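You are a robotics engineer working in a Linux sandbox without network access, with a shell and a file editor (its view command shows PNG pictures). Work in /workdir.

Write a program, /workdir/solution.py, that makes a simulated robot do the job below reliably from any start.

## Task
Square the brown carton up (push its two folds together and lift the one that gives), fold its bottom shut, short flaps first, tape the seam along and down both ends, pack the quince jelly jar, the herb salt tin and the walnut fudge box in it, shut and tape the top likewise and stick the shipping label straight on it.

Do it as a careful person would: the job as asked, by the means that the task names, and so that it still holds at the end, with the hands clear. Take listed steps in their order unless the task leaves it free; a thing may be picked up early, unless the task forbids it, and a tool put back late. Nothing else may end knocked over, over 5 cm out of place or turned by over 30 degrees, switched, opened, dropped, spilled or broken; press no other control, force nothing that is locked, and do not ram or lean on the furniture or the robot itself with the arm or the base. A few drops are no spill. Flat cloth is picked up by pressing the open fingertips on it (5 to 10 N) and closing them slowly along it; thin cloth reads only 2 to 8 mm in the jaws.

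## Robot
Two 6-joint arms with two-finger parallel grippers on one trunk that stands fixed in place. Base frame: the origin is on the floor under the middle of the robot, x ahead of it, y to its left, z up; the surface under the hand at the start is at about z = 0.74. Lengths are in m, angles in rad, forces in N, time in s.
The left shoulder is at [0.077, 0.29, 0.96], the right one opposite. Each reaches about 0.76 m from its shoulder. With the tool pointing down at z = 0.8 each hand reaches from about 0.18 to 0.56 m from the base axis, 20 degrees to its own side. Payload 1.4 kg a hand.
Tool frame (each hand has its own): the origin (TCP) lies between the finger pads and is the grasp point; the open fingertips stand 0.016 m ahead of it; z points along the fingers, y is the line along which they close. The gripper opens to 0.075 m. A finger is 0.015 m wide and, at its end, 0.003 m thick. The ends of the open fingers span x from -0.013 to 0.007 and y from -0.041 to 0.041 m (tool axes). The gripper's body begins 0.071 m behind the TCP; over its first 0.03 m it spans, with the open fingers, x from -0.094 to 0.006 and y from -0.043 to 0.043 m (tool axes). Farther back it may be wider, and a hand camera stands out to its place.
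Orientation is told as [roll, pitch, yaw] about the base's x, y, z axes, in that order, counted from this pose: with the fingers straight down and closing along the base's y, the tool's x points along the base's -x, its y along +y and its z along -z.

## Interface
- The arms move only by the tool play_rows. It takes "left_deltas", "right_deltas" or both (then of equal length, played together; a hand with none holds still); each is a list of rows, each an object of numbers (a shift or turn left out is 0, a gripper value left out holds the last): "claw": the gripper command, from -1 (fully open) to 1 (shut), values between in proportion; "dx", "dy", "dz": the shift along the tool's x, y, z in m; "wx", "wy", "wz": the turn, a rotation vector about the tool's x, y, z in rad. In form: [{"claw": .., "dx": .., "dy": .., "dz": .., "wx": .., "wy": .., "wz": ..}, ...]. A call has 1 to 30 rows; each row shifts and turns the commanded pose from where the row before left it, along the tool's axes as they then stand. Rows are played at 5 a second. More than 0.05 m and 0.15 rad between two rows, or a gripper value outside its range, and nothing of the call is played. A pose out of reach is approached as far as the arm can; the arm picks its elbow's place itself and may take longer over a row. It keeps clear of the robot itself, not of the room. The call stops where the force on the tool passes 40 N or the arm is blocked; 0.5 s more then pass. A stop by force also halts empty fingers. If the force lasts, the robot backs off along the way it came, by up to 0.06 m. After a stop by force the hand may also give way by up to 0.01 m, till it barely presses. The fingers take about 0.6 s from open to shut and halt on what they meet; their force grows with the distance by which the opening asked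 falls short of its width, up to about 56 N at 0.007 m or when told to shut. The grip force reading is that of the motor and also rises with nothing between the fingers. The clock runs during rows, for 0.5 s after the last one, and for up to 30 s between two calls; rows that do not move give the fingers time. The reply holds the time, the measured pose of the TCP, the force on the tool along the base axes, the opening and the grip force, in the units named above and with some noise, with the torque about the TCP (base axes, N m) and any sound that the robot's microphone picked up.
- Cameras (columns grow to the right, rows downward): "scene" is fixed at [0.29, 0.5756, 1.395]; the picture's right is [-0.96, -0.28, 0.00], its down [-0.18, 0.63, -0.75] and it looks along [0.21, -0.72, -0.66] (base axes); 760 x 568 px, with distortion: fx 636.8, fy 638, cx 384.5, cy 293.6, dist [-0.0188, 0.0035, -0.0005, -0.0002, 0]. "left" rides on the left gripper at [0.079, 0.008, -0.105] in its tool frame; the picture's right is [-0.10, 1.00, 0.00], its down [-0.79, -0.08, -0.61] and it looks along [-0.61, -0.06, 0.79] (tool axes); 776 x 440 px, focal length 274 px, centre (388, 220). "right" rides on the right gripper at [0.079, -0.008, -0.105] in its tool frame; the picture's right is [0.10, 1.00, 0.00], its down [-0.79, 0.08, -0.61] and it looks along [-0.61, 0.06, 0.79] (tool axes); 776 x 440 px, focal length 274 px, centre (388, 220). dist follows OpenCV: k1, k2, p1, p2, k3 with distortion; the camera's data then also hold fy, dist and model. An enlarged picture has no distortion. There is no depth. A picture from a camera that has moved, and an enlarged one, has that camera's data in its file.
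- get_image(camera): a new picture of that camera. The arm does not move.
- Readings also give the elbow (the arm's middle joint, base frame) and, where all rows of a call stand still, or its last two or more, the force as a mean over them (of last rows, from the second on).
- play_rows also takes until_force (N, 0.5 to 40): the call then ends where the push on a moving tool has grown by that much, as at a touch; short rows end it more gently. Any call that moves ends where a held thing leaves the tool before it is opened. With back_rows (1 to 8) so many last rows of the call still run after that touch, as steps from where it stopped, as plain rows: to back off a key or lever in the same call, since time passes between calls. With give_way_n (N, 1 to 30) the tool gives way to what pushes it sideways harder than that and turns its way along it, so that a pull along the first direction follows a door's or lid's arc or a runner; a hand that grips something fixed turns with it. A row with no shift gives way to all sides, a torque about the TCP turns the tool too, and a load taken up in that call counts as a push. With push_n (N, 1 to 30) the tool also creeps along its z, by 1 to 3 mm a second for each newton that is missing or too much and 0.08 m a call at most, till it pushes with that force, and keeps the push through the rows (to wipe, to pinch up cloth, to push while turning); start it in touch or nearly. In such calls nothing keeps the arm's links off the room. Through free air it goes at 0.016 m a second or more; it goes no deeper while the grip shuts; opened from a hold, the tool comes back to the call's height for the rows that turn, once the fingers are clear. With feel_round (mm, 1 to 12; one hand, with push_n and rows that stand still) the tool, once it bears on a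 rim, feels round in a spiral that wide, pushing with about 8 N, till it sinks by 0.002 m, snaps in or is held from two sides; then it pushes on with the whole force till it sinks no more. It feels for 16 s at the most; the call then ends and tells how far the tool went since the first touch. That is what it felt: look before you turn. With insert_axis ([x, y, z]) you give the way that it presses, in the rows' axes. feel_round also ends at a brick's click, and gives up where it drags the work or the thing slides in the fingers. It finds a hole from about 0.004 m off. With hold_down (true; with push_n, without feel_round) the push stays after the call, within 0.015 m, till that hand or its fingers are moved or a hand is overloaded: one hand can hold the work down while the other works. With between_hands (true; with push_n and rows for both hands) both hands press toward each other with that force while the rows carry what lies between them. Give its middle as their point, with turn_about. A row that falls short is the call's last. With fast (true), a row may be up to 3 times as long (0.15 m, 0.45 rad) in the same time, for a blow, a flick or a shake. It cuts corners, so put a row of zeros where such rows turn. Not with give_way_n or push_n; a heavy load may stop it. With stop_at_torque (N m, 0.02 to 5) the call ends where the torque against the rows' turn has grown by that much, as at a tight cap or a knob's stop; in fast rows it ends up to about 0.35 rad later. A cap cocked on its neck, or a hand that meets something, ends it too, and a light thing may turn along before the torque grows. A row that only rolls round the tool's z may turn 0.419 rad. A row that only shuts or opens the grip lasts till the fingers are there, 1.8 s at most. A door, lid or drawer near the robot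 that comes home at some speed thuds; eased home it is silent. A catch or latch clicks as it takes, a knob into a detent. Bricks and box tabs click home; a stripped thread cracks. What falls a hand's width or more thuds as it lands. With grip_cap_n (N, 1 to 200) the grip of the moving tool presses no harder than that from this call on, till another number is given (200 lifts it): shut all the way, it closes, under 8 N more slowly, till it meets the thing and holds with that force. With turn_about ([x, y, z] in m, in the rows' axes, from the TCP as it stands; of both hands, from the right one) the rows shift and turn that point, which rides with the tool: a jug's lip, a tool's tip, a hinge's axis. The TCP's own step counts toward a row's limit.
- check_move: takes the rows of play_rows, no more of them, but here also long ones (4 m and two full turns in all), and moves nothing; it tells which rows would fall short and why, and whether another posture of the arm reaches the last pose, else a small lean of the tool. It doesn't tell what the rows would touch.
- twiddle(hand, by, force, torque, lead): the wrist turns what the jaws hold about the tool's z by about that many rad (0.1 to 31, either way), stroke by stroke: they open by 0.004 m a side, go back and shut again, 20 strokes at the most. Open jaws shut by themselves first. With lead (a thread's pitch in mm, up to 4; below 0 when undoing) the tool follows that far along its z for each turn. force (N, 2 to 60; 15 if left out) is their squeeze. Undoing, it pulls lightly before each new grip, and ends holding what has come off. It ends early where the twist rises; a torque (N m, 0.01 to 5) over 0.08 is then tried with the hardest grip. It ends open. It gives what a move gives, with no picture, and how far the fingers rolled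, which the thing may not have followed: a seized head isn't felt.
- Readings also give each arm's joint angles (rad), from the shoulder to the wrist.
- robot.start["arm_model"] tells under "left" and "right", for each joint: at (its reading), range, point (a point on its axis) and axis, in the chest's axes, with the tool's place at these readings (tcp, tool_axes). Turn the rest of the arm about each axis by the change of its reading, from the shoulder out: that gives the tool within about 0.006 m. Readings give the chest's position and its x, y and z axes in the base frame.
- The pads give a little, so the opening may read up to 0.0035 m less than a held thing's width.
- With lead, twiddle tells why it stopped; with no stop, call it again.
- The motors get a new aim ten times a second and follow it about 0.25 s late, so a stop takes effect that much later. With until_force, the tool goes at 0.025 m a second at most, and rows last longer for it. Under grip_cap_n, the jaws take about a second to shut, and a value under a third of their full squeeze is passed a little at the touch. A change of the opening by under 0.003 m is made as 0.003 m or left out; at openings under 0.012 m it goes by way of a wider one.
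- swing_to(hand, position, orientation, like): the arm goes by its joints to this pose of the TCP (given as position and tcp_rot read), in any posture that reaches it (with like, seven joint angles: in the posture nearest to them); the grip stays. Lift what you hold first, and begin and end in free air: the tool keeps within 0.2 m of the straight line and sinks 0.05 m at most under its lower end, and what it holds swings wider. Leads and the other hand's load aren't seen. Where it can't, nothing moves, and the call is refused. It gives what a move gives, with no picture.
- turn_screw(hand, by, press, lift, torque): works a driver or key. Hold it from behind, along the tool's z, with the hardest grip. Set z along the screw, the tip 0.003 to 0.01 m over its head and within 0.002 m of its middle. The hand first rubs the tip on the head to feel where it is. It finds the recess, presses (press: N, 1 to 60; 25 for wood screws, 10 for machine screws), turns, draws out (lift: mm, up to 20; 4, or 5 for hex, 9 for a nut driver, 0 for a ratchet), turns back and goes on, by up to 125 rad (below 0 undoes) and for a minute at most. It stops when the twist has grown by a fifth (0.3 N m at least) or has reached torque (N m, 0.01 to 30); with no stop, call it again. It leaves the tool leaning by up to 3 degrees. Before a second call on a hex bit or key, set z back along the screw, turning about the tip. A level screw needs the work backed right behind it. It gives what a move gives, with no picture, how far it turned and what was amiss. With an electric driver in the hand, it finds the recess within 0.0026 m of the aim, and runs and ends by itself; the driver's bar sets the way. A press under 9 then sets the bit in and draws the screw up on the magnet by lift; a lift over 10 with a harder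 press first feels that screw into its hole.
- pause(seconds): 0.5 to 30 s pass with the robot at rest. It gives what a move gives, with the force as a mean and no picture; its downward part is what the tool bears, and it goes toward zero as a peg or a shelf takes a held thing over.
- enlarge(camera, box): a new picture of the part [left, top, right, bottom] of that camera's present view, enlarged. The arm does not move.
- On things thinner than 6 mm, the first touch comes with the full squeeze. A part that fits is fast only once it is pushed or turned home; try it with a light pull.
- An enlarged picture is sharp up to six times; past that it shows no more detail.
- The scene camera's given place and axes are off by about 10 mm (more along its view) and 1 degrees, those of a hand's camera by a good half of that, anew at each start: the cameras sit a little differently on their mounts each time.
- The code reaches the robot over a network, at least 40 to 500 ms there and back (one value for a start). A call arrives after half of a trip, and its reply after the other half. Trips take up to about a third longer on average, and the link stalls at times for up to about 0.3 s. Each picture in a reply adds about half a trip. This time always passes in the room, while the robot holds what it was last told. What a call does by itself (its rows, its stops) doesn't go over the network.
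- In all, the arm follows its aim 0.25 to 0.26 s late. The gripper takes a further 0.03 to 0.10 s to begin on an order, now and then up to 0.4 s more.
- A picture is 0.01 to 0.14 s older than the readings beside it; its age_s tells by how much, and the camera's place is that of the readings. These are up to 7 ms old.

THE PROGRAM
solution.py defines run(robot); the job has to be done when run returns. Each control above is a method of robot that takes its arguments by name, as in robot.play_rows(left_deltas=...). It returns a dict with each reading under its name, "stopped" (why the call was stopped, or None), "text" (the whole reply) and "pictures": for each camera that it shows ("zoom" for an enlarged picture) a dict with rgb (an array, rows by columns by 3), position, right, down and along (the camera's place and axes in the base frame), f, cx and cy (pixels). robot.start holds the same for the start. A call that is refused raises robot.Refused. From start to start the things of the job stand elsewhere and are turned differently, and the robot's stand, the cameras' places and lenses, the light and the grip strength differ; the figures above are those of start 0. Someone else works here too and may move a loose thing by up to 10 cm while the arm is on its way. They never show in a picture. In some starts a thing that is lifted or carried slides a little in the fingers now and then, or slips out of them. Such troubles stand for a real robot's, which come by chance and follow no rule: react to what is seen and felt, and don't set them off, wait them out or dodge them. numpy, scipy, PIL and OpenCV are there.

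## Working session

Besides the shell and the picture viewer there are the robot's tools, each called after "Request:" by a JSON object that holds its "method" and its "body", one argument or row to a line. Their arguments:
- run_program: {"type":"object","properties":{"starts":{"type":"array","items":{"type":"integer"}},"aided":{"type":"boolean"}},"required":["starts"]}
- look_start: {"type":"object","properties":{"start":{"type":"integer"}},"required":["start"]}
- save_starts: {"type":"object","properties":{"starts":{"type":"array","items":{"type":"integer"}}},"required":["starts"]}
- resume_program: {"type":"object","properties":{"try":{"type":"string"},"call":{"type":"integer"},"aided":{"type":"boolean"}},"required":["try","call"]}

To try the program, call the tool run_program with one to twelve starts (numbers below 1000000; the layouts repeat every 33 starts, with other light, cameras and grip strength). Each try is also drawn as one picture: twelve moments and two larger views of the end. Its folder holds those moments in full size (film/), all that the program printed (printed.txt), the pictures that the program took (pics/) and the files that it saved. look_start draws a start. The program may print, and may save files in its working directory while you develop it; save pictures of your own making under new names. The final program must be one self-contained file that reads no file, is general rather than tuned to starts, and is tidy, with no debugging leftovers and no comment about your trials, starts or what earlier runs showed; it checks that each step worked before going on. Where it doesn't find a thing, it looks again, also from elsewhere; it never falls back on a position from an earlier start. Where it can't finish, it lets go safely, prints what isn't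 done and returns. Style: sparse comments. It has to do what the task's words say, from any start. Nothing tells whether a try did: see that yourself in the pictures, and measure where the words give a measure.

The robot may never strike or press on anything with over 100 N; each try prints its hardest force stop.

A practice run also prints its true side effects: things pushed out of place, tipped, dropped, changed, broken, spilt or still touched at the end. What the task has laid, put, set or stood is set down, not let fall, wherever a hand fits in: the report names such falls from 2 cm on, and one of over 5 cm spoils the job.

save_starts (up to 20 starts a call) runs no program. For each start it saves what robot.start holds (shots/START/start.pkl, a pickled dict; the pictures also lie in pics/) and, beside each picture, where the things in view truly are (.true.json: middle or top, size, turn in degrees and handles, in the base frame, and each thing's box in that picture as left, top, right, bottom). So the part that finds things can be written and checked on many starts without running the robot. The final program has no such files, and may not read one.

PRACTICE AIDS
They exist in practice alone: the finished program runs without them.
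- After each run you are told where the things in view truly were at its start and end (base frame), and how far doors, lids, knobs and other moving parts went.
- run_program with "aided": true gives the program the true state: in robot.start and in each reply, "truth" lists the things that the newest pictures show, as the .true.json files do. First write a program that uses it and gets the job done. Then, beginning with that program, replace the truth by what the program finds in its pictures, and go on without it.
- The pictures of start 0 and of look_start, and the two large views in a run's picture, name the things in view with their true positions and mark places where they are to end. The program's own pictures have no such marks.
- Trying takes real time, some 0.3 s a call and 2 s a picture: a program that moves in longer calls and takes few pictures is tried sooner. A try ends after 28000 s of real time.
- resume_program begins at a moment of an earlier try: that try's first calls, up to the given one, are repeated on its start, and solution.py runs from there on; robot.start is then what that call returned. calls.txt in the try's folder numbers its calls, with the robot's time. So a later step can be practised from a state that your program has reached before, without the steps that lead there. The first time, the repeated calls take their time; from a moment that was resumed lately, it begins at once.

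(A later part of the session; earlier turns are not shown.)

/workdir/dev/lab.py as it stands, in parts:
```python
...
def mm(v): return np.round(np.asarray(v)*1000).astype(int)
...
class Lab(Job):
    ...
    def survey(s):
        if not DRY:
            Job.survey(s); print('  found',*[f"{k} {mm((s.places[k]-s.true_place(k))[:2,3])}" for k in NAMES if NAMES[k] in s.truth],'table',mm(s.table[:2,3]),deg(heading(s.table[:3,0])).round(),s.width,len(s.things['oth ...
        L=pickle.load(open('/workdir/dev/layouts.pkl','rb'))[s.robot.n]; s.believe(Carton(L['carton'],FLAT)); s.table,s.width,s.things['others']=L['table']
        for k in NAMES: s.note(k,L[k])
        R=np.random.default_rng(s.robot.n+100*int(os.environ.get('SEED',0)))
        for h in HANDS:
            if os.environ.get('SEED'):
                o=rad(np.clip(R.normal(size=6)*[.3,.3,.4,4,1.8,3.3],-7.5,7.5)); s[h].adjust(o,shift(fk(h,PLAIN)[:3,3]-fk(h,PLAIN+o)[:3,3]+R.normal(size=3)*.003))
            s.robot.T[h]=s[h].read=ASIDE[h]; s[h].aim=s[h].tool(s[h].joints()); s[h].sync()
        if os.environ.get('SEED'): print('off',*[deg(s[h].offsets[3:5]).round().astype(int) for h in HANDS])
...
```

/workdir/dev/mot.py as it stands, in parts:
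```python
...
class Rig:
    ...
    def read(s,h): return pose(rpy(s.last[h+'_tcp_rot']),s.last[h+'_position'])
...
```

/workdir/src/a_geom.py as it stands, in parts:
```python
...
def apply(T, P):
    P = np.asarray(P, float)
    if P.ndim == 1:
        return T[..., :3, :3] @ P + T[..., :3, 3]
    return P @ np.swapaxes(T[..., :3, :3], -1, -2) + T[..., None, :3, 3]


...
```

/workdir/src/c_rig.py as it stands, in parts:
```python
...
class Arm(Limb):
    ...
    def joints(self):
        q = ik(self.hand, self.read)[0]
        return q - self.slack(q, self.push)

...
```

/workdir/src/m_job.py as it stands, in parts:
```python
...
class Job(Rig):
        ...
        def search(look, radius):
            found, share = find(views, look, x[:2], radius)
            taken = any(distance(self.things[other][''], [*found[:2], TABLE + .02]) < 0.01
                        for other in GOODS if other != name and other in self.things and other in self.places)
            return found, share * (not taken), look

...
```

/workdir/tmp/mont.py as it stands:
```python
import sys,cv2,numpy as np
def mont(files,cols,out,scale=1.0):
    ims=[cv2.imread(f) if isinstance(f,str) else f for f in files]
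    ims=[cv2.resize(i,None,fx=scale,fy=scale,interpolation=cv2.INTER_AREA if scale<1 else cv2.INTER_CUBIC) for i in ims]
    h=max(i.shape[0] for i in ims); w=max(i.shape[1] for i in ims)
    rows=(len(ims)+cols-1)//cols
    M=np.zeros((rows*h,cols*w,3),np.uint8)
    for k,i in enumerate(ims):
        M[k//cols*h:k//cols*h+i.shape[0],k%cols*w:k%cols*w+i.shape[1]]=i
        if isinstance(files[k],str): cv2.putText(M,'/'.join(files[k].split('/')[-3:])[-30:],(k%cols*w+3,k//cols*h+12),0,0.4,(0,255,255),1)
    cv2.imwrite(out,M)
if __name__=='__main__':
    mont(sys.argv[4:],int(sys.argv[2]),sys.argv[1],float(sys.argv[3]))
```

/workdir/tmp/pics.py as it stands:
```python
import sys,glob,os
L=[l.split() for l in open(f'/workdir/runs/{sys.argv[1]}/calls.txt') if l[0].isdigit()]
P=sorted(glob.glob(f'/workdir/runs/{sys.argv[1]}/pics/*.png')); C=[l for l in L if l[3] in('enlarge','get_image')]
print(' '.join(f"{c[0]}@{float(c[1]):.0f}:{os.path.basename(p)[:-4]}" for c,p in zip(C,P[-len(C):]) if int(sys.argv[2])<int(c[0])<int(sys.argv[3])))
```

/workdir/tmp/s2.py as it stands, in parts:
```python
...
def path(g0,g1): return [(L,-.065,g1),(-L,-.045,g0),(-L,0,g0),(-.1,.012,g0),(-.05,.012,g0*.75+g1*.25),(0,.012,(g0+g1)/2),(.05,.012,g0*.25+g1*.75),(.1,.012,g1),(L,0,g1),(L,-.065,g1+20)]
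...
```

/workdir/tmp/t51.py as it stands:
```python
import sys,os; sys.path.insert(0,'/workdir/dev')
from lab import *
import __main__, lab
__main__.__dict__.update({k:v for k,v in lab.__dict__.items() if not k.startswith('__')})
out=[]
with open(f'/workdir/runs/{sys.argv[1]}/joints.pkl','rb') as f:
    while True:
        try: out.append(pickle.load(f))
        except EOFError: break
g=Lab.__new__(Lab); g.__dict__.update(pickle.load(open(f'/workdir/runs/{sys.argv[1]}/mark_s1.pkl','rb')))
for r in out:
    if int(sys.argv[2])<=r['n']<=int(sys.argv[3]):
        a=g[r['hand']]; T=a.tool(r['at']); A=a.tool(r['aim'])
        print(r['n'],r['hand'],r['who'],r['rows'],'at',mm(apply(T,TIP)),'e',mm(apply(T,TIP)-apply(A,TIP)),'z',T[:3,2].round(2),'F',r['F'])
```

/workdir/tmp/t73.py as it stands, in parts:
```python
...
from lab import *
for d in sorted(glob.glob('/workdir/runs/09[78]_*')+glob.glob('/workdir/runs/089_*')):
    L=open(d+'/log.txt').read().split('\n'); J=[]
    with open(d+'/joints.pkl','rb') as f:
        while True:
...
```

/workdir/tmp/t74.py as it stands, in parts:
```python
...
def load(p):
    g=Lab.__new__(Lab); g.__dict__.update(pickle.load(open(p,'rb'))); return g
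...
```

```bash
cd /workdir; sed -n 72,100p runs/098_start217/log.txt | cut -c1-150; echo; awk '/MARK s3/{f=1} f' runs/098_start169/log.txt | cut -c1-220 | head -24; echo;  awk '/MARK short0/{f=1} f' runs/098_start204/log.txt | grep -v "SHORT 2[2-9]\|SHORT [34]"| cut -c1-250 | head -30
```

```text
  TEXT 241 heard: rip
   241 [ 0.  12.  56.   0.5 -6. ] at [ 9 -2  8] w 21.7 F [-2. -1.  3.] 
  TEXT 242 heard: rip
   242 [50.  12.  48.   0.5 -6. ] at [54 -3  9] w 21.7 F [-1. -1.  4.] 
  TEXT 243 heard: rip
   243 [98.  12.  43.   0.5 -6. ] at [105  -3   8] w 21.7 F [-1.  3. -1.] 
   244 [100.   12.   42.    0.5  -2. ] at [117  -3  -3] w 21.7 F [-0. -1. -2.] 
   245 [110.    8.4  42.    0.   -1.5] at [117   0  -2] w 21.7 F [-3.  4. -7.] 
   246 [110.    8.4  42.   -1.8  -5. ] at [117   1  -3] w 21.7 F [-1.  1. -4.] 
   247 [111.   9.  41.   0.  -1.] at [116  -1   4] w 21.7 F [-3. -1. -2.] 
   248 [121.5   3.   39.    0.   -0.3] at [125  -2   0] w 21.7 F [ 0.  0. -2.] 
   249 [120.5  -9.   36.   -1.   -0.3] at [119   2 -10] w 21.7 F [ 1. -2. -1.] 
  TEXT 250 heard: rip
   250 [120.5  -9.   36.   -5.5  -0.5] at [86 25 10] w 21.7 F [-0.  1. -3.] 
  TEXT 251 heard: snap
   251 [120.5 -22.   31.   -5.5  -0.8] at [73 38  7] w 21.7 F [-0. -0. -0.] 
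   252 [120.5 -33.   30.   -5.5  -0.8] at [70 39  7] w 21.7 F [-0. -2.  3.] 
   253 [120.5 -43.   30.   -5.5  -0.8] at [66 42  7] w 21.7 F [-0. -1.  4.] 
   254 [120.5 -46.   38.   -4.5  -0.3] at [63 35  5] w 21.7 F [-1.  1. -2.] 
   255 [120.5 -46.   44.   -4.5  -0.3] at [59 28  4] w 21.7 F [ 0.  1. -1.] 
   256 [120.5 -46.   50.   -4.5  -0.3] at [56 22  4] w 21.7 F [ 0.  1. -1.] 
  TEXT 257 heard: rip
   257 [120.5 -46.   50.    0.    0. ] at [88 -8  5] w 21.7 F [-0.  0.  2.] 
   258 [145.5 -46.   50.    0.    0. ] at [149  -6 -38] w 21.7 F [-3.  2. -6.] 
[259 396s] (cut) [ 444 -173  866] yaw=135 up=-1.00 wall=89.0 bb=90 fb=90 lb=90 rb=90 l:[ 62 -58   2] e=[2 3 2] r:[149  -8 -38] e=[ 3 -6  8]
[262 399s] (lifted) [ 445 -172  866] yaw=135 up=-1.00 wall=89.0 bb=90 fb=90 lb=90 rb=90 l:[ 72 -69  36] e=[0 2 3] r:[149  -3 -41] e=[ 3 -2  5]
[264 404s] (left gone) [ 445 -172  866] yaw=135 up=-1.00 wall=89.0 bb=90 fb=90 lb=90 rb=90 l:[ 457 -154  198] e=[-2  0  4] r:[150  -3 -41] e=[ 4 -3  5
  TEXT 265 heard: snap
[271 420s] put_down gun at [ 355 -662] moved [-2  2] err [ 6.  -1.5] 1.2 tilt 0 1

MARK s3 call 254
[258 436s] hold_shut? [ 433 -178  866] yaw=135 up=-1.00 wall=88.6 bb=44 fb=42 lb=87 rb=88 | err=[ 0.5 -1.   0.1] rot=[ 0.   0.  -0.1] wall-0.3  slr:0.85/1.8 
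[264 446s] (pressed) [ 432 -178  866] yaw=135 up=-1.00 wall=88.8 bb=90 fb=90 lb=90 rb=90 l:[38  2  5] e=[-1  3  4] r:[ 76 188 152] e=[-1  0 -1]
[267 446s] hold_shut [ 432 -178  866] yaw=135 up=-1.00 wall=88.8 bb=90 fb=90 lb=90 rb=90 | err=[ 0.7 -0.3  0.1] rot=[-0.   0.  -0.5] wall-0.4  slr:0.79/2.0 
[269 453s] pick_up gun at [ 354 -704] moved [-13  -1] err [-1.  -3.4] 0.7 tilt 0 1
  TEXT 276 heard: thud / stopped in row 30 (right hand): the held thing left the tool; the commanded pose is now the measured one
[276 469s] HITCH the arm was stopped (stopped in row 30 (right hand): the held thing left the tool; the commanded pose is now the measured one)
[277 469s] (HITCH the arm was stopped (stopped in row 30 (right hand): the held thing left the tool; the commanded pose is now the measured one)) [ 432 -178  866] yaw=135 up=-1.00 wall=88.8 bb=88 fb=88 lb=90 rb=90 l:[41 
Starting afresh, since the arm was stopped (stopped in row 30 (right hand): the held thing left the tool; the commanded pose is now the measured one).
[295 512s] let_be gun at [ 783 -462] moved [ 189 -174] err [ 3.1 -3.5] 1.0 tilt 0 4
[298 512s] persist [ 432 -178  866] yaw=135 up=-1.00 wall=88.6 bb=53 fb=53 lb=88 rb=88 | err=[ 1.1 -1.7  0.1] rot=[-0.   0.  -0.3] wall-0.9  slr:0.67/1.7 
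  low r swing the tape gun round: m=-1.00 z=[ 0.01 -0.01 -1.  ]
     p=[ 820 -531  782] z=[ 0.01 -0.01 -1.  ] q=[-0.31  1.51  0.24  1.39  1.56  2.76] m=-2.38 table 28
     p=[ 785 -542  782] z=[ 0.   -0.01 -1.  ] q=[-0.32  1.51  0.24  1.39  1.56  3.06] m=-2.06 table 29
     p=[ 749 -541  782] z=[ 0.   -0.01 -1.  ] q=[-0.31  1.5   0.24  1.4   1.56 -2.9 ] m=-1.72 table 30
     p=[ 841 -518  782] z=[ 0.01 -0.   -1.  ] q=[-0.29  1.51  0.24  1.39  1.56  2.56] m=-2.58 table 27
     p=[ 841 -518  832] z=[ 0.01 -0.   -1.  ] q=[-0.29  1.45  0.24  1.45  1.56  2.56] m=-2.63 table 30
[298 512s] HITCH the right hand finds no way to swing the tape gun round
[299 512s] (HITCH the right hand finds no way to swing the tape gun round) [ 432 -178  866] yaw=135 up=-1.00 wall=88.6 bb=53 fb=53 lb=88 rb=88 l:[ 453 -172  192] e=[ 1 -1 -2] r:[ 76 189 153] e=[-1  1  0]
Starting afresh, since the right hand finds no way to swing the tape gun round.
  SHORT 306 move let_be right hand out of reach, approached as far as the arm can
  TEXT 306 right hand out of reach, approached as far as the arm can: row 5 (row 5: joint 4 at its end (1 is at the shoulder); short by 0.005 m and 0.0 rad)
  SHORT 307 move let_be right hand out of reach, approached as far as the arm can
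  TEXT 307 right hand out of reach, approached as far as the arm can: row 1 (row 1: joint 4 at its end (1 is at the shoulder); short by 0.006 m and 0.0 rad)

MARK short0 call 141
[145 247s] lead? [ 418 -164  866] yaw=120 up=-1.00 wall=87.4 bb=-4 fb=-5 lb=83 rb=86 | err=[-2.2  3.1  0.1] rot=[-0.  -0.  -0.4] wall-0.8  sl:0.65/2.6 
[153 256s] lead [ 438 -178  866] yaw=134 up=-1.00 wall=87.3 bb=-4 fb=-5 lb=83 rb=86 | err=[0.2 2.3 0.1] rot=[-0.  -0.  -0.2] wall-1.9  slr:0.62/2.4 
  low l bend a long flap: m=0.22 z=[ 0.68 -0.71 -0.17]
[159 271s] pinch_end? [ 438 -178  866] yaw=134 up=-1.00 wall=87.3 bb=-4 fb=-5 lb=83 rb=86 | err=[-0.6  1.   0.1] rot=[-0.   0.  -0.5] wall-0.3  sl:0.78/3.6 slr:0.72/2.2 
[168 285s] (held) [ 435 -178  866] yaw=133 up=-1.00 wall=87.3 bb=-4 fb=-4 lb=104 rb=103 l:[ 76 -79  55] e=[1 1 1] r:[  2  36 -16] e=[ 3  7 -5]
[170 288s] (rolled) [ 436 -179  866] yaw=133 up=-1.00 wall=87.3 bb=-4 fb=79 lb=104 rb=103 l:[ 76 -16   9] e=[0 6 1] r:[  2  35 -17] e=[ 2  7 -6]
[178 298s] let_spring [ 439 -177  866] yaw=134 up=-1.00 wall=87.3 bb=-4 fb=45 lb=88 rb=86 | err=[-2.3  0.2  0.1] rot=[-0.   0.   0.3] wall-1.7  slr:0.77/1.7 
[182 302s] pinch_end? [ 439 -177  866] yaw=134 up=-1.00 wall=87.3 bb=-4 fb=45 lb=88 rb=86 | err=[-1.6  1.2  0.1] rot=[-0.   0.   0.4] wall-1.1  slr:0.78/2.4 
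[188 314s] HITCH a long flap does not bend
[189 314s] (HITCH a long flap does not bend) [ 461 -194  903] yaw=137 up=-0.92 wall=88.9 bb=54 fb=45 lb=87 rb=88 l:[85 34 28] e=[-22   1  43] r:[ 75 247  58] e=[0 0 0]
Starting afresh, since a long flap does not bend.
  SHORT 196 move let_be right hand out of reach, approached as far as the arm can
  TEXT 196 right hand out of reach, approached as far as the arm can: row 6 (row 6: joint 4 at its end (1 is at the shoulder); short by 0.003 m and 0.0 rad)
[200 329s] persist [ 476 -265  866] yaw=138 up=-1.00 wall=88.9 bb=28 fb=44 lb=87 rb=86 | err=[-1.5  2.2  0.1] rot=[0. 0. 1.] wall-1.9 bb+10 slr:0.56/2.2 
MARK s3 call 200
[205 337s] lead? [ 477 -263  866] yaw=137 up=-1.00 wall=88.9 bb=28 fb=42 lb=87 rb=86 | err=[-0.7 -0.   0.1] rot=[ 0.   0.  -1.4] wall-0.7  slr:0.59/2.5 
[216 350s] lead [ 444 -173  866] yaw=132 up=-1.00 wall=89.3 bb=28 fb=40 lb=86 rb=86 | err=[-4.2  0.2  0.1] rot=[ 0.   0.  -0.5] wall-0.3  slr:0.58/2.4 
  SHORT 217 sweep travel left hand out of reach, approached as far as the arm can
  TEXT 217 left hand out of reach, approached as far as the arm can: row 11 (row 11: the arm would meet the other arm; short by 0.028 m and 0.035 rad)
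[217 355s] HITCH the left hand fell short
[218 355s] (HITCH the left hand fell short) [ 444 -173  866] yaw=132 up=-1.00 wall=89.3 bb=28 fb=40 lb=86 rb=86 l:[106 -42 219] e=[0 0 0] r:[ 74 -36  72] e=[ 4 -2 -3]
Starting afresh, since the left hand fell short.
  SHORT 219 press let_be left hand out of reach, approached as far as the arm can
  TEXT 219 left hand out of reach, approached as far as the arm can: row 1 (row 1: the arm would meet the other arm; short by 0.007 m and 0.017 rad)
  TEXT 220 left hand out of reach, approached as far as the arm can: row 1 (row 1: the arm would meet the other arm; short by 0.007 m and 0.017 rad)
  TEXT 221 left hand out of reach, approached as far as the arm can: row 1 (row 1: the arm would meet the other arm; short by 0.007 m and 0.017 rad)
  TEXT 222 left hand out of reach, approached as far as the arm can: row 1 (row 1: the arm would meet the other arm; short by 0.007 m and 0.017 rad)
  TEXT 223 left hand out of reach, approached as far as the arm can: row 1 (row 1: the arm would meet the other arm; short by 0.007 m and 0.017 rad)
  TEXT 224 left hand out of reach, approached as far as the arm can: row 1 (row 1: the arm would meet the other arm; short by 0.007 m and 0.017 rad)
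```

```bash
cd /workdir; grep -h "thud" runs/0[89]*/log.txt /dev/null -H | cut -c1-160; grep -H "Starting afresh" runs/088*/printed.txt | cut -c1-200; awk '/MARK s3/{f=1} f' runs/097_start169/log.txt | cut -c1-200 | head -16; sed -n 268,279p runs/098_start169/calls.txt; python tmp/t51.py 098_start169 268 278
```

```text
runs/097_start181/log.txt:  TEXT 294 heard: thud
runs/098_start169/log.txt:  TEXT 276 heard: thud / stopped in row 30 (right hand): the held thing left the tool; the commanded pose is now the measured one
runs/088_start101/printed.txt:Starting afresh, since the tape does not run all the way.
runs/088_start102/printed.txt:Starting afresh, since the tape does not run all the way.
runs/088_start106/printed.txt:Starting afresh, since the arm was stopped (stopped in row 4 (left hand): the held thing left the tool; the commanded pose is now the measured one).
runs/088_start108/printed.txt:Starting afresh, since the left hand cannot reach.
runs/088_start109/printed.txt:Starting afresh, since the arm was stopped (stopped in row 10 (right hand): the held thing left the tool; the commanded pose is now the measured one).
runs/088_start109/printed.txt:Starting afresh, since the right hand finds no way to take the gun.
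runs/088_start109/printed.txt:Starting afresh, since the right hand finds no way to take the gun.
runs/088_start109/printed.txt:Starting afresh, since the right hand finds no way to take the gun.
runs/088_start109/printed.txt:Starting afresh, since the right hand finds no way to take the gun.
runs/088_start109/printed.txt:Starting afresh, since the right hand finds no way to take the gun.
runs/088_start109/printed.txt:Starting afresh, since the right hand finds no way to take the gun.
runs/088_start109/printed.txt:Starting afresh, since the right hand finds no way to take the gun.
runs/088_start109/printed.txt:Starting afresh, since the right hand finds no way to take the gun.
runs/088_start109/printed.txt:Starting afresh, since the right hand finds no way to take the gun.
MARK s3 call 285
[289 468s] hold_shut? [ 433 -178  866] yaw=135 up=-1.00 wall=88.4 bb=44 fb=42 lb=88 rb=88 | err=[ 0.6 -0.6  0.1] rot=[-0.  0. -0.] wall-0.3  slr:0.85/1.7 
[293 475s] (pressed) [ 433 -178  866] yaw=135 up=-1.00 wall=88.5 bb=90 fb=90 lb=90 rb=90 l:[42  0  5] e=[3 0 5] r:[ 76 189 152] e=[ 0  0 -1]
[296 475s] hold_shut [ 433 -178  866] yaw=135 up=-1.00 wall=88.5 bb=90 fb=90 lb=90 rb=90 | err=[ 0.7 -0.5  0.1] rot=[-0.   0.  -0.4] wall-0.3  slr:0.79/1.9 
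[298 482s] pick_up gun at [ 362 -702] moved [-16  -2] err [-2.1 -3. ] 0.5 tilt 0 1
MARK ready0 call 308
   309 [-135.  -48.   84.    0.    0.] at [-135   -1  -44] w 21.7 F [-6. -2. -2.] 
  TEXT 310 heard: rip
   310 [-120.5  -48.    84.     1.5    0. ] at [-124   -2  -44] w 21.7 F [-7. -2. -1.] 
   311 [-120.5  -48.    84.     5.5    0.5] at [-126   -2  -43] w 21.9 F [-10.  -1.  -2.] 
  TEXT 312 heard: rip
   312 [-120.5  -35.    84.     5.5    0.8] at [-126   -3  -28] w 21.9 F [-5. -0. -8.] 
  TEXT 313 heard: rip
   313 [-120.5  -22.    84.     5.5    0.8] at [-126   -3  -13] w 21.9 F [-6.  0. -8.] 
  TEXT 314 heard: rip
   314 [-120.5   -8.    84.     5.5    0.8] at [-118   -9   10] w 21.9 F [-2.  3. -3.] 
268 453.2 s play_rows
269 453.4 s get_image
270 455.5 s play_rows
271 456.6 s play_rows
272 457.7 s play_rows
273 458.7 s play_rows
274 460.0 s play_rows
275 461.7 s play_rows
276 469.0 s play_rows
277 469.2 s get_image
278 470.8 s play_rows
279 472.3 s play_rows
268 right sweep.play 24 at [ 328 -729  812] e [ 2 -1 -1] z [ 0.34  0.06 -0.94] F [-2.3, 7.7, 0.8]
270 right move.play 6 at [ 312 -727  756] e [-1  2  8] z [ 0.35  0.08 -0.93] F [-1.4, 1.1, 4.7]
271 right settle.play 2 at [ 312 -727  756] e [-1  2  8] z [ 0.35  0.08 -0.93] F [-4.0, 2.0, 8.1]
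272 right settle.play 2 at [ 312 -728  755] e [-2  1  7] z [ 0.35  0.08 -0.93] F [-4.5, -0.1, 11.5]
273 right settle.play 2 at [ 312 -728  755] e [-2  1  7] z [ 0.35  0.08 -0.93] F [-5.0, -0.3, 13.2]
274 right grip.play 1 at [ 313 -733  754] e [ 0 -5  6] z [ 0.36  0.05 -0.93] F [-5.2, 2.1, 11.5]
275 right move.play 5 at [ 315 -736  783] e [ 1 -3 -1] z [ 0.36  0.04 -0.93] F [-0.7, 1.0, -5.8]
276 right sweep.play 30 at [ 559 -279 1101] e [ 6  0 37] z [ 0.71  0.64 -0.29] F [1.7, -0.8, 1.6]
278 left press.play 4 at [ 410 -162  935] e [  7 -11  12] z [ 0.51 -0.55 -0.66] F [-0.9, 1.2, 3.7]
```

```bash
cd /workdir; python tmp/pics.py 098_start169 266 300; python tmp/pics.py 098_start204 176 220; python tmp/t51.py 098_start204 176 220 | cut -c1-200
```

```text
267@447:297_right 269@453:299_right 277@469:307_scene 287@490:317_right 289@494:320_zoom 291@498:322_right 294@507:325_right 296@515:327_zoom 297@516:328_left 298@516:329_right 299@519:330_scene
177@299:199_left 178@299:200_right 180@302:202_zoom 181@303:203_left 182@303:204_right 189@314:212_scene 198@330:221_zoom 199@330:222_left 200@330:223_right 203@337:227_zoom 204@338:228_left 205@338:229_right 214@350:239_zoom 215@351:240_left 216@351:241_right 218@355:243_scene
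179 left sweep.play 11 at [ 289 -145  996] e [-3 -3  1] z [ 0.65 -0.63 -0.43] F [-1.8, 4.2, -1.4]
183 left move.play 6 at [ 319 -173  977] e [-3 -4  2] z [ 0.65 -0.63 -0.43] F [-3.7, 5.8, -0.8]
184 left settle.play 2 at [ 322 -173  977] e [ 0 -3  2] z [ 0.65 -0.63 -0.43] F [-2.3, 4.3, -0.8]
185 left settle.play 2 at [ 322 -171  975] e [ 0 -1  1] z [ 0.65 -0.62 -0.44] F [-2.2, 4.9, -1.8]
186 left grip.play 4 at [ 322 -170  975] e [0 0 0] z [ 0.65 -0.61 -0.44] F [-1.6, 3.6, -0.3]
187 left press.play 4 at [ 322 -171  976] e [ 0 -1  1] z [ 0.65 -0.62 -0.44] F [-2.6, 2.5, 2.1]
188 left move.play 16 at [ 384 -127  973] e [19  1 44] z [ 0.37 -0.92  0.08] F [0.9, 2.0, 9.8]
190 left press.play 4 at [ 377 -126  967] e [13  2 38] z [ 0.35 -0.94  0.06] F [1.6, -0.3, 3.9]
191 left grip.play 4 at [ 367 -129  963] e [ 3 -1 33] z [ 0.31 -0.95  0.04] F [-0.2, 0.9, 4.5]
192 left move.play 5 at [347 -85 962] e [-2 -4 19] z [ 0.31 -0.95 -0.01] F [1.4, -2.2, -0.4]
193 left sweep.play 18 at [ 231  261 1118] e [ 1 -1  3] z [ 0.69 -0.22 -0.69] F [0.6, -2.9, -3.1]
194 right press.play 4 at [ 246 -258 1074] e [0 0 0] z [ 0.56  0.09 -0.82] F [0.3, 0.7, 1.4]
195 right grip.play 4 at [ 246 -258 1074] e [0 0 0] z [ 0.56  0.09 -0.82] F [1.0, 1.2, 0.9]
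196 right move.play 6 at [ 221 -261 1123] e [ 3  1 -3] z [ 0.55  0.09 -0.83] F [-0.5, 1.0, -3.2]
197 right sweep.play 4 at [ 245 -259 1073] e [-1 -1 -1] z [ 0.55  0.08 -0.83] F [1.2, -3.0, 2.8]
201 left sweep.play 1 at [ 230  265 1118] e [0 3 3] z [ 0.69 -0.21 -0.69] F [-0.8, -3.2, -2.2]
202 right sweep.play 21 at [ 455 -189  995] e [ 1 -3 -1] z [ 0.86 -0.15 -0.48] F [0.3, 0.3, 1.7]
206 right move.play 5 at [ 455 -188  951] e [ 1 -1  0] z [ 0.87 -0.15 -0.48] F [1.0, -0.9, 2.6]
207 right grip.play 5 at [ 456 -186  953] e [2 0 2] z [ 0.87 -0.14 -0.46] F [-0.4, -0.4, 2.5]
208 right move.play 9 at [ 426 -100  953] e [ 2 -2  2] z [ 0.86 -0.2  -0.47] F [-0.9, -5.6, 0.8]
209 right settle.play 2 at [ 425 -100  953] e [ 2 -2  3] z [ 0.86 -0.21 -0.47] F [0.1, -4.0, 0.9]
210 right settle.play 2 at [ 425 -100  953] e [ 2 -2  3] z [ 0.86 -0.2  -0.47] F [0.6, -5.1, 1.4]
211 right settle.play 2 at [424 -99 953] e [ 1 -1  2] z [ 0.86 -0.2  -0.47] F [0.5, -4.3, 1.4]
212 right grip.play 4 at [420 -95 945] e [-3  3 -6] z [ 0.84 -0.19 -0.5 ] F [-1.3, -4.5, -0.4]
213 right move.play 4 at [422 -93 992] e [-1  5 -4] z [ 0.86 -0.17 -0.49] F [0.1, 0.8, -2.5]
217 left sweep.play 17 at [ 406  -67 1143] e [ -8  76 140] z [ 0.55 -0.58 -0.6 ] F [-3.3, 4.2, -4.9]
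219 left press.play 4 at [ 407  -68 1145] e [ 1 -2  3] z [ 0.56 -0.58 -0.59] F [-2.3, 4.2, -4.4]
220 left press.play 3 at [ 407  -68 1145] e [ 1 -2  3] z [ 0.56 -0.58 -0.59] F [-1.6, 4.0, -4.9]
```

```bash
cd /workdir; grep -h " gun at" runs/098_start169/log.txt runs/097_start169/log.txt | cut -c1-150; cat > tmp/t75.py <<'E'
import sys,os,glob,re; os.environ['DRY']='1'; sys.path.insert(0,'/workdir/dev')
from lab import *
for d in sorted(glob.glob('/workdir/runs/09[78]_*')+glob.glob('/workdir/runs/089_*')):
    L=open(d+'/log.txt').read().split('\n'); J=[]
    with open(d+'/joints.pkl','rb') as f:
        while True:
            try: J.append(pickle.load(f))
            except EOFError: break
    out=[]
    for i,l in enumerate(L):
        if 'pick_up gun' in l:
            n=int(l[1:].split()[0])
            S=[x for x in J if x['hand']=='right' and x['n']>n][:6]
            g=[k for k,x in enumerate(S) if x['who'].startswith('grip')]
            if not g or g[0]==0: continue
            j=S[g[0]-1]; e=apply(fk('right',j['at']),TIP)-apply(fk('right',j['aim']),TIP)
            out.append(f"{mm(e)} F{j['F'][2]:.0f} err{re.search(r'err (\[.*?\])',l)[1]}".replace('  ',' '))
    print(d[-12:],*out,sep=' | ')
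E
python tmp/t75.py | cut -c1-200; python tmp/mont.py tmp/m.png 2 1 runs/098_start169/pics/299_right.png runs/098_start169/pics/307_scene.png runs/098_start204/pics/212_scene.png runs/098_start204/pics/203_left.png
```

```text
[47 119s] pick_up gun at [ 459 -562] moved [11 -3] err [11.1 -2.8] 0.6 tilt 0 1
[56 133s] put_down gun at [ 367 -703] moved [ 7 -3] err [12.2 -2.7] 1.1 tilt 0 1
[269 453s] pick_up gun at [ 354 -704] moved [-13  -1] err [-1.  -3.4] 0.7 tilt 0 1
[295 512s] let_be gun at [ 783 -462] moved [ 189 -174] err [ 3.1 -3.5] 1.0 tilt 0 4
[47 110s] pick_up gun at [ 460 -559] moved [12  0] err [12.7  0.4] 1.3 tilt 0 1
[64 143s] let_be gun at [ 413 -694] moved [16 10] err [ 4.7 -4.6] 0.2 tilt 0 1
[69 150s] pick_up gun at [ 427 -690] moved [14  4] err [18.9 -0.6] 0.7 tilt 0 1
[81 167s] put_down gun at [ 378 -700] moved [-2  0] err [13.7 -0.8] 0.9 tilt 0 1
[298 482s] pick_up gun at [ 362 -702] moved [-16  -2] err [-2.1 -3. ] 0.5 tilt 0 1
[358 576s] put_down gun at [ 366 -700] moved [4 2] err [-1.2 -1.8] 1.2 tilt 0 1
089_start101 | [-1 1 0] F2 err[ 5.3 -1.2] | [-2 2 2] F7 err[ 3.3 -0.7]
089_start108 | [-1 1 0] F2 err[ 4.4 -1.7] | [-1 1 3] F5 err[ 3.2 -4.8] | [-1 0 2] F4 err[ 2.2 -4.1] | [ 1 -1 2] F4 err[11.4 -1. ]
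089_start109 | [2 0 0] F0 err[ 3.2 -2.3] | [-1 3 2] F5 err[-3.9 -1.7] | [0 1 2] F4 err[-4.1 -2.1] | [1 0 1] F2 err[3.8 0.6]
089_start110 | [1 2 1] F3 err[ 7.1 -2.2]
089_start112 | [0 1 1] F2 err[ 1.4 -1.4] | [-1 1 0] F2 err[-1.3 0.3] | [0 1 1] F2 err[-1.6 -0.3] | [-1 -2 0] F3 err[-1.3 -0.5] | [-2 -1 0] F2 err[-1.7 0.1] | [-1 2 1] F1 err[ 2.7 -1.1]
089_start113 | [0 1 1] F2 err[ 7.6 -2.2] | [-2 3 2] F8 err[ 2.7 -1.9] | [-2 1 3] F10 err[ 2.7 -0.5] | [-1 1 1] F4 err[12.1 0. ]
089_start114 | [1 0 0] F1 err[ 2.6 -1.6] | [-2 0 2] F6 err[-2.9 -2. ] | [0 0 2] F4 err[-2.4 -2.3] | [-2 0 0] F1 err[ 1.2 -1.6]
089_start115 | [0 1 0] F2 err[ 2.6 -2.4] | [-1 1 0] F3 err[0.7 1.3] | [-1 1 0] F3 err[-3.  1.8] | [-2 1 0] F3 err[-3.3 1.7] | [-2 -1 -1] F3 err[6.4 0.5]
089_start116 | [-2 0 0] F2 err[ 5.9 -2.3] | [-3 2 2] F8 err[ 1.9 -2.3] | [-1 0 2] F8 err[ 2.3 -1.8] | [-1 0 1] F1 err[ 9.1 -0.9]
089_start117 | [-1 0 -1] F1 err[ 3.3 -0.1]
089_start118 | [-1 1 0] F2 err[ 3.8 -0.1] | [-1 2 2] F9 err[ 2.8 -2.5] | [-1 2 3] F8 err[ 2.6 -1.9] | [ 0 -1 1] F2 err[ 7.9 -2.1]
089_start119 | [-1 1 0] F2 err[3.8 0.2] | [-2 3 2] F5 err[-0.6 -1.3] | [-2 3 2] F5 err[-1.1 -1.8] | [0 0 1] F-2 err[6.4 0.4]
097_start167 | [0 1 1] F2 err[5.3 1. ] | [0 1 2] F5 err[ 2.6 -2.7] | [-1 2 2] F6 err[ 2.9 -2.3] | [-1 -1 2] F4 err[ 2.4 -2.1] | [0 1 2] F3 err[11.7 -0. ] | [-1 0 -1] F1 err[11.9 1.1]
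097_start168 | [-1 -1 0] F2 err[ 4.4 -0.7] | [-1 1 1] F2 err[ 0.4 -1.4] | [-1 1 1] F4 err[-0.6 -1. ] | [1 2 0] F1 err[ 6. -0.1]
097_start169 | [1 1 0] F2 err[12.7 0.4] | [0 0 1] F3 err[18.9 -0.6] | [0 2 6] F10 err[-2.1 -3. ]
097_start170 | [-4 4 -3] F-1 err[ 5.5 -1.1] | [0 2 1] F3 err[ 2.9 -3.3] | [-1 1 0] F3 err[ 2.6 -3.9] | [-1 0 0] F2 err[ 8.3 -1.5]
097_start175 | [-1 0 -1] F3 err[ 2.8 -0.7] | [-1 5 3] F7 err[-1.9 -2.6]
097_start176 | [0 0 1] F2 err[12.6 -0.3] | [ 0 -2 4] F14 err[ 1.2 -1.1] | [-2 -2 5] F12 err[ 1.4 -0.6]
097_start179 | [-1 0 0] F2 err[ 8.3 -4.5] | [-2 2 4] F6 err[ 5. -2.6] | [-2 2 3] F8 err[ 3.8 -1.6] | [-2 1 1] F4 err[13.1 -0.2]
097_start181 | [-1 0 -1] F2 err[2. 0.3] | [1 1 1] F7 err[-3.1 1.5]
097_start182 | [-1 0 0] F2 err[ 4.8 -1.6] | [-1 0 2] F2 err[ 2.6 -1.5] | [-1 4 1] F5 err[ 2.8 -1.4] | [ 3 0 -1] F-2 err[ 8.7 -2.4]
097_start183 | [-1 1 1] F1 err[ 4. -0.9] | [-1 3 3] F8 err[ 1.2 -0.7] | [-2 1 3] F8 err[ 0.8 -1.9] | [-1 0 2] F2 err[ 7.9 -0.5]
097_start185 | [-1 2 0] F2 err[6.5 0.6] | [0 2 4] F7 err[ 2.8 -1.9] | [-2 3 3] F9 err[ 3.5 -1.4] | [ 0 -2 1] F5 err[11.5 1.2]
097_start187 | [-1 1 0] F2 err[5.8 0. ] | [-1 -1 2] F7 err[ 5. -2.2] | [-3 1 2] F9 err[ 4.7 -2.2] | [-1 -1 0] F1 err[12.2 -2.5]
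098_start169 | [-1 0 0] F2 err[11.1 -2.8] | [-2 1 7] F13 err[-1. -3.4]
098_start175 | [-1 0 0] F2 err[ 5.1 -0.5] | [0 2 2] F5 err[-1.6 -1.9] | [-1 3 2] F4 err[-2.6 -2.3] | [-1 1 0] F5 err[5.8 1.6]
098_start176 | [ 1 1 -1] F2 err[ 6.6 -1.5] | [-1 3 4] F15 err[ 1.8 -1.7] | [-3 -1 4] F16 err[ 1.6 -1.2] | [ 0 -1 0] F2 err[14.7 -1.1]
098_start181 | [-1 0 -1] F2 err[1.1 0.1] | [0 2 2] F3 err[-2.3 -0.3] | [-1 2 1] F3 err[-2.4 0.1] | [ 0 -1 1] F2 err[-2.8 -0.5] | [-3 3 1] F4 err[-3.6 0.2] | [-2 3 1] F5 err[-3.3 -0.3] | [ 2 -1 3] F1 e
098_start200 | [-2 2 -3] F-3 err[8.4 1.4] | [-1 1 2] F5 err[ 5. -0.5]
098_start201 | [ 1 1 -1] F2 err[ 3.3 -0.2] | [-1 -1 0] F2 err[1.1 0.3] | [0 1 1] F1 err[0.7 0.5] | [-1 0 -1] F-2 err[ 4.8 -0.4]
098_start204 | [-1 1 0] F2 err[5.9 2.4] | [0 1 1] F3 err[ 4.9 -1.2] | [0 2 2] F7 err[ 4.3 -0.6] | [3 2 1] F3 err[ 4.8 -0.1]
098_start205 | [-2 2 -2] F-2 err[ 0.5 -2.1] | [-1 2 0] F2 err[-2.1 -1.1] | [ 0 -3 0] F2 err[-1.6 -1.4] | [-1 0 -2] F-2 err[ 1. -2.6]
098_start207 | [-1 1 -1] F3 err[ 4.8 -1.7] | [-2 1 6] F14 err[ 2.3 -2.3] | [-4 1 6] F11 err[ 2.3 -2.4] | [ 0 0 -1] F6 err[12.4 -3. ]
098_start211 | [0 1 2] F2 err[ 1.1 -2.8] | [-1 2 0] F2 err[-2.2 -1.1] | [-2 1 1] F2 err[-2. -1.3] | [ 1 0 -1] F-2 err[ 2.2 -0.5]
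098_start212 | [-2 0 1] F2 err[ 7.2 -3.7] | [-2 4 2] F7 err[ 2.6 -2.3] | [-2 1 3] F8 err[ 3. -1.7] | [ 0 -1 0] F1 err[11.6 -1. ]
098_start217 | [-1 0 0] F2 err[ 5.4 -0.2] | [-2 1 3] F9 err[ 6.2 -2.8] | [-1 -1 -1] F3 err[12.7 4. ] | [-2 2 4] F9 err[ 6. -1.6] | [-1 2 4] F9 err[ 6. -1.4] | [-1 1 1] F5 err[14.8 -0.3]
```

View /workdir/tmp/m.png

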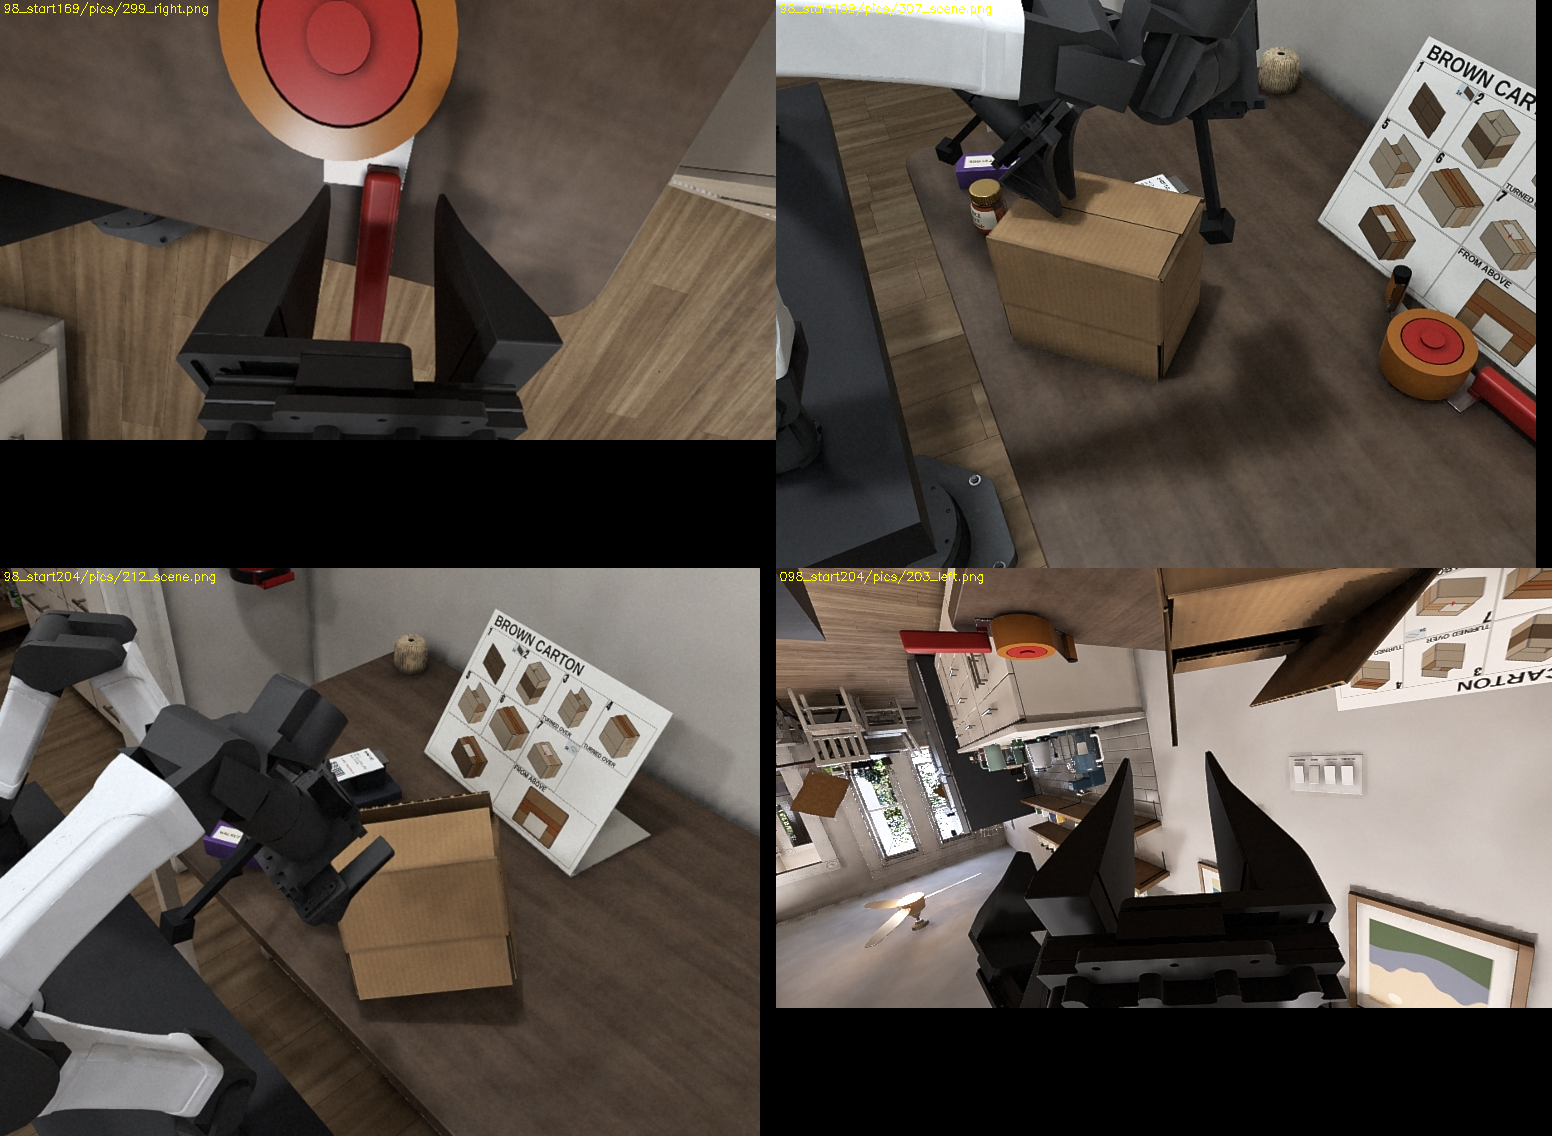

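```bash
cd /workdir; awk '/\[217 355s\]/{f=1} f' runs/098_start204/log.txt | grep -v "^  TEXT" | sed 's/ out of reach, approached.*//; s/SHORT [0-9]* /SHORT /' | cut -c1-170 | uniq -c | head -50; grep "TEXT" runs/098_start204/log.txt | sed -n '12,200p' | sed 's/TEXT [0-9]* //; s/out of reach, approached as far as the arm can//' | cut -c1-130 | uniq -c | head -20; grep -h "let_spring" runs/09[78]*/log.txt | sed 's/.*wall=[0-9.]* //; s/ |.*//' | awk 'NR%2==1' | tr '\n' ';'
```

```text
      1 [217 355s] HITCH the left hand fell short
      1 [218 355s] (HITCH the left hand fell short) [ 444 -173  866] yaw=132 up=-1.00 wall=89.3 bb=28 fb=40 lb=86 rb=86 l:[106 -42 219] e=[0 0 0] r:[ 74 -36  72] e=[ 4 -2 -3]
      1 Starting afresh, since the left hand fell short.
      4   SHORT press let_be left hand
      4   SHORT grip let_go left hand
      1 [235 375s] persist [ 444 -172  866] yaw=132 up=-1.00 wall=89.3 bb=28 fb=40 lb=86 rb=86 | err=[-2.1  0.5  0.1] rot=[-0.   0.   0.2] wall-1.6  slr:0.59/1.8 
      1 [239 380s] hold_shut? [ 444 -172  866] yaw=132 up=-1.00 wall=89.3 bb=28 fb=40 lb=86 rb=86 | err=[-1.4  1.   0.1] rot=[-0.   0.   0.4] wall-1.6  slr:0.82/1.9 
      1 [245 389s] (pressed) [ 481 -138  866] yaw=125 up=-1.00 wall=89.5 bb=24 fb=44 lb=87 rb=87 l:[54 60  1] e=[20  4  1] r:[ 35 260 156] e=[ 0 -2  2]
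      1 [248 389s] hold_shut [ 481 -138  866] yaw=125 up=-1.00 wall=89.5 bb=24 fb=44 lb=87 rb=87 | err=[-1.8  0.3  0.1] rot=[-0.   0.   0.9] wall-1.0 bb+66 fb+46 slr:0.59/2.4 
      1 [250 396s] pick_up gun at [ 375 -659] moved [-10  -2] err [ 4.9 -1.2] 1.0 tilt 0 1
      1 MARK ready0 call 258
      1    259 [-135.  -48.   84.    0.    0.] at [-136    1  -47] w 21.7 F [-3. -3. -3.] 
      1    260 [-120.5  -48.    84.     1.5    0. ] at [-119   -2  -47] w 21.7 F [-6. -4. -1.] 
      1    261 [-120.5  -48.    84.     5.5    0.5] at [-120   -3  -46] w 21.7 F [-11.  -3.  -3.] 
      1    262 [-120.5  -35.    84.     5.5    0.8] at [-119   -3  -31] w 21.7 F [-5. -0. -8.] 
      1    263 [-120.5  -22.    84.     5.5    0.8] at [-119   -4  -18] w 21.7 F [-6.  1. -8.] 
      1    264 [-120.5   -8.    84.     5.5    0.8] at [-117   -6    0] w 21.7 F [-4.  2. -5.] 
      1    265 [-120.5   -8.    84.     1.5    0.5] at [-102  -11    7] w 21.7 F [-0. -0. -4.] 
      1    266 [-118.5    6.    84.     1.5    0.3] at [-101   -3    8] w 21.7 F [ 1.  2. -9.] 
      1    267 [-110.     9.    83.     1.5   -0.5] at [-101   -2    9] w 21.7 F [-5. -4. -0.] 
      1    268 [-110.     8.4   82.     2.7   -5. ] at [-104   -3    9] w 21.7 F [-5. -4.  3.] 
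      1    269 [-110.     9.    82.     1.    -0.5] at [-102   -1    7] w 21.7 F [-1.  1. -7.] 
      1    270 [-97.  13.  80.   1.   0.] at [-102   -3   15] w 21.7 F [-5. -4. -1.] 
      1    271 [-97.   12.   80.    0.5  -6. ] at [-102    1    9] w 21.7 F [-3. -3.  3.] 
      1    272 [-70.   12.   74.    0.5  -6. ] at [-45  19 -23] w 21.7 F [-3. -6. -1.] 
      1   low l hold the carton: m=-0.01 z=[ 0.25 -0.   -0.97]
      1      p=[486 -55 936] z=[ 0.25 -0.   -0.97] q=[ 0.84  0.94  0.71  1.33  1.75 -2.06] m=-0.00 carton ('front', 'bottom') 16
      1      p=[486 -55 936] z=[ 0.25 -0.   -0.97] q=[ 0.84  0.94  0.71  1.33  1.75 -2.06] m=-0.00 told right arm 6 -60
      1      p=[486 -55 936] z=[ 0.25 -0.   -0.97] q=[ 0.84  0.94  0.71  1.33  1.75 -2.06] m=-0.00 told right arm 6 -61
      1      p=[486 -55 936] z=[ 0.25 -0.   -0.97] q=[ 0.84  0.94  0.71  1.33  1.75 -2.06] m=-0.00 told right arm 6 -64
      1      p=[486 -55 936] z=[ 0.25 -0.   -0.97] q=[ 0.84  0.94  0.71  1.33  1.75 -2.06] m=-0.00 told right arm 4 -58
      1      p=[486 -55 936] z=[ 0.25 -0.   -0.97] q=[ 0.84  0.94  0.71  1.33  1.75 -2.06] m=-0.00 told right arm 4 -66
      1      p=[486 -55 936] z=[ 0.25 -0.   -0.97] q=[ 0.84  0.94  0.71  1.33  1.75 -2.06] m=-0.00 told right arm 6 -60
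      1 [272 429s] HITCH the left hand finds no way to hold the carton
      1 [273 429s] (HITCH the left hand finds no way to hold the carton) [ 480 -135  866] yaw=125 up=-1.00 wall=90.9 bb=24 fb=42 lb=120 rb=87 l:[50 62  2] e=[18  5  2] r:[-47  21
      1 Starting afresh, since the left hand finds no way to hold the carton.
      1 [284 453s] put_down gun at [ 379 -662] moved [ 3 -3] err [5.  0.8] 1.4 tilt 0 1
      1 [288 459s] persist [ 558 -132  866] yaw=132 up=-1.00 wall=89.1 bb=23 fb=44 lb=87 rb=85 | err=[0.1 1.1 0. ] rot=[0.  0.1 0.9] wall-1.2 bb+67 fb+46 slr:0.55/2.0 
      1 [292 465s] hold_shut? [ 558 -132  866] yaw=132 up=-1.00 wall=89.1 bb=23 fb=44 lb=87 rb=85 | err=[-2.5 -0.5  0.1] rot=[-0.   0.   0.3] wall-1.1 bb+67 fb+46 slr:0.54/2.4 
      1 [298 474s] (pressed) [ 595 -101  866] yaw=126 up=-1.00 wall=89.7 bb=24 fb=44 lb=86 rb=87 l:[50 59  2] e=[12  6  2] r:[ 78 376 153] e=[0 1 0]
      1 [304 484s] hold_shut [ 595 -102  866] yaw=126 up=-1.00 wall=89.7 bb=25 fb=44 lb=86 rb=87 | err=[1.5 1.5 0.1] rot=[-0.   0.   0.9] wall-0.9 bb+65 fb+46 slr:0.52/2.5 slrr:0
      1 [306 491s] pick_up gun at [ 378 -663] moved [-1 -1] err [ 4.3 -0.6] 1.2 tilt 0 1
      1 MARK ready0 call 317
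      1    318 [-135.  -48.   84.    0.    0.] at [-141   -8  -42] w 21.7 F [-7. -8. -0.] 
      1    319 [-120.5  -48.    84.     1.5    0. ] at [-120   -5  -45] w 21.7 F [-7. -7. -1.] 
      1    320 [-120.5  -48.    84.     5.5    0.5] at [-121   -5  -45] w 21.7 F [-11.  -5.  -3.] 
      1    321 [-120.5  -35.    84.     5.5    0.8] at [-120   -7  -30] w 21.7 F [ 0.  9. -9.] 
      1    322 [-120.5  -22.    84.     5.5    0.8] at [-120   -7  -17] w 21.7 F [ 0.  7. -9.] 
      1    323 [-120.5   -8.    84.     5.5    0.8] at [-112  -11    5] w 21.7 F [ 1.  5. -5.] 
      1    324 [-120.5   -8.    84.     1.5    0.5] at [-102  -12    6] w 21.7 F [ 3.  6. -6.] 
      2   stopped in row 4 (left hand): the held thing left the tool; the commanded pose is now the measured one
      1   stopped in row 16 (left hand): the held thing left the tool; the commanded pose is now the measured one
      1   stopped in row 3 (left hand): the held thing left the tool; the commanded pose is now the measured one
      1   left hand : row 11 (row 11: the arm would meet the other arm; short by 0.03 m and 0.035 rad)
      8   left hand : row 1 (row 1: the arm would meet the other arm; short by 0.012 m and 0.035 rad)
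bb=-7 fb=45 lb=89 rb=86;fb=45 lb=87 rb=88;bb=-6 fb=44 lb=88 rb=86;fb=44 lb=88 rb=88;bb=-6 fb=46 lb=88 rb=84;bb=-6 fb=45 lb=88 rb=87;fb=45 lb=87 rb=88;bb=-11 fb=44 lb=88 rb=84;bb=-9 fb=45 lb=89 rb=87;fb=44 lb=88 rb=84;fb=44 lb=86 rb=88;bb=-5 fb=45 lb=89 rb=86;bb=-5 fb=45 lb=89 rb=87;fb=44 lb=84 rb=88;bb=-6 fb=45 lb=88 rb=87;fb=44 lb=84 rb=88;bb=-6 fb=45 lb=88 rb=84;fb=44 lb=86 rb=88;bb=-6 fb=45 lb=88 rb=86;fb=45 lb=84 rb=88;bb=-7 fb=46 lb=88 rb=84;bb=-4 fb=44 lb=89 rb=88;fb=44 lb=86 rb=88;bb=-8 fb=45 lb=88 rb=87;fb=44 lb=87 rb=88;bb=-4 fb=45 lb=89 rb=86;fb=45 lb=88 rb=88;bb=-5 fb=45 lb=89 rb=86;bb=-5 fb=45 lb=89 rb=86;fb=45 lb=87 rb=88;bb=-4 fb=45 lb=88 rb=86;bb=45 fb=45 lb=88 rb=88;bb=45 fb=44 lb=88 rb=88;bb=45 fb=44 lb=88 rb=88;bb=45 fb=44 lb=87 rb=87;bb=45 fb=44 lb=88 rb=88;bb=45 fb=43 lb=87 rb=87;bb=44 fb=45 lb=88 rb=88;bb=44 fb=45 lb=88 rb=88;bb=44 fb=40 lb=87 rb=88;bb=44 fb=44 lb=89 rb=87;
```

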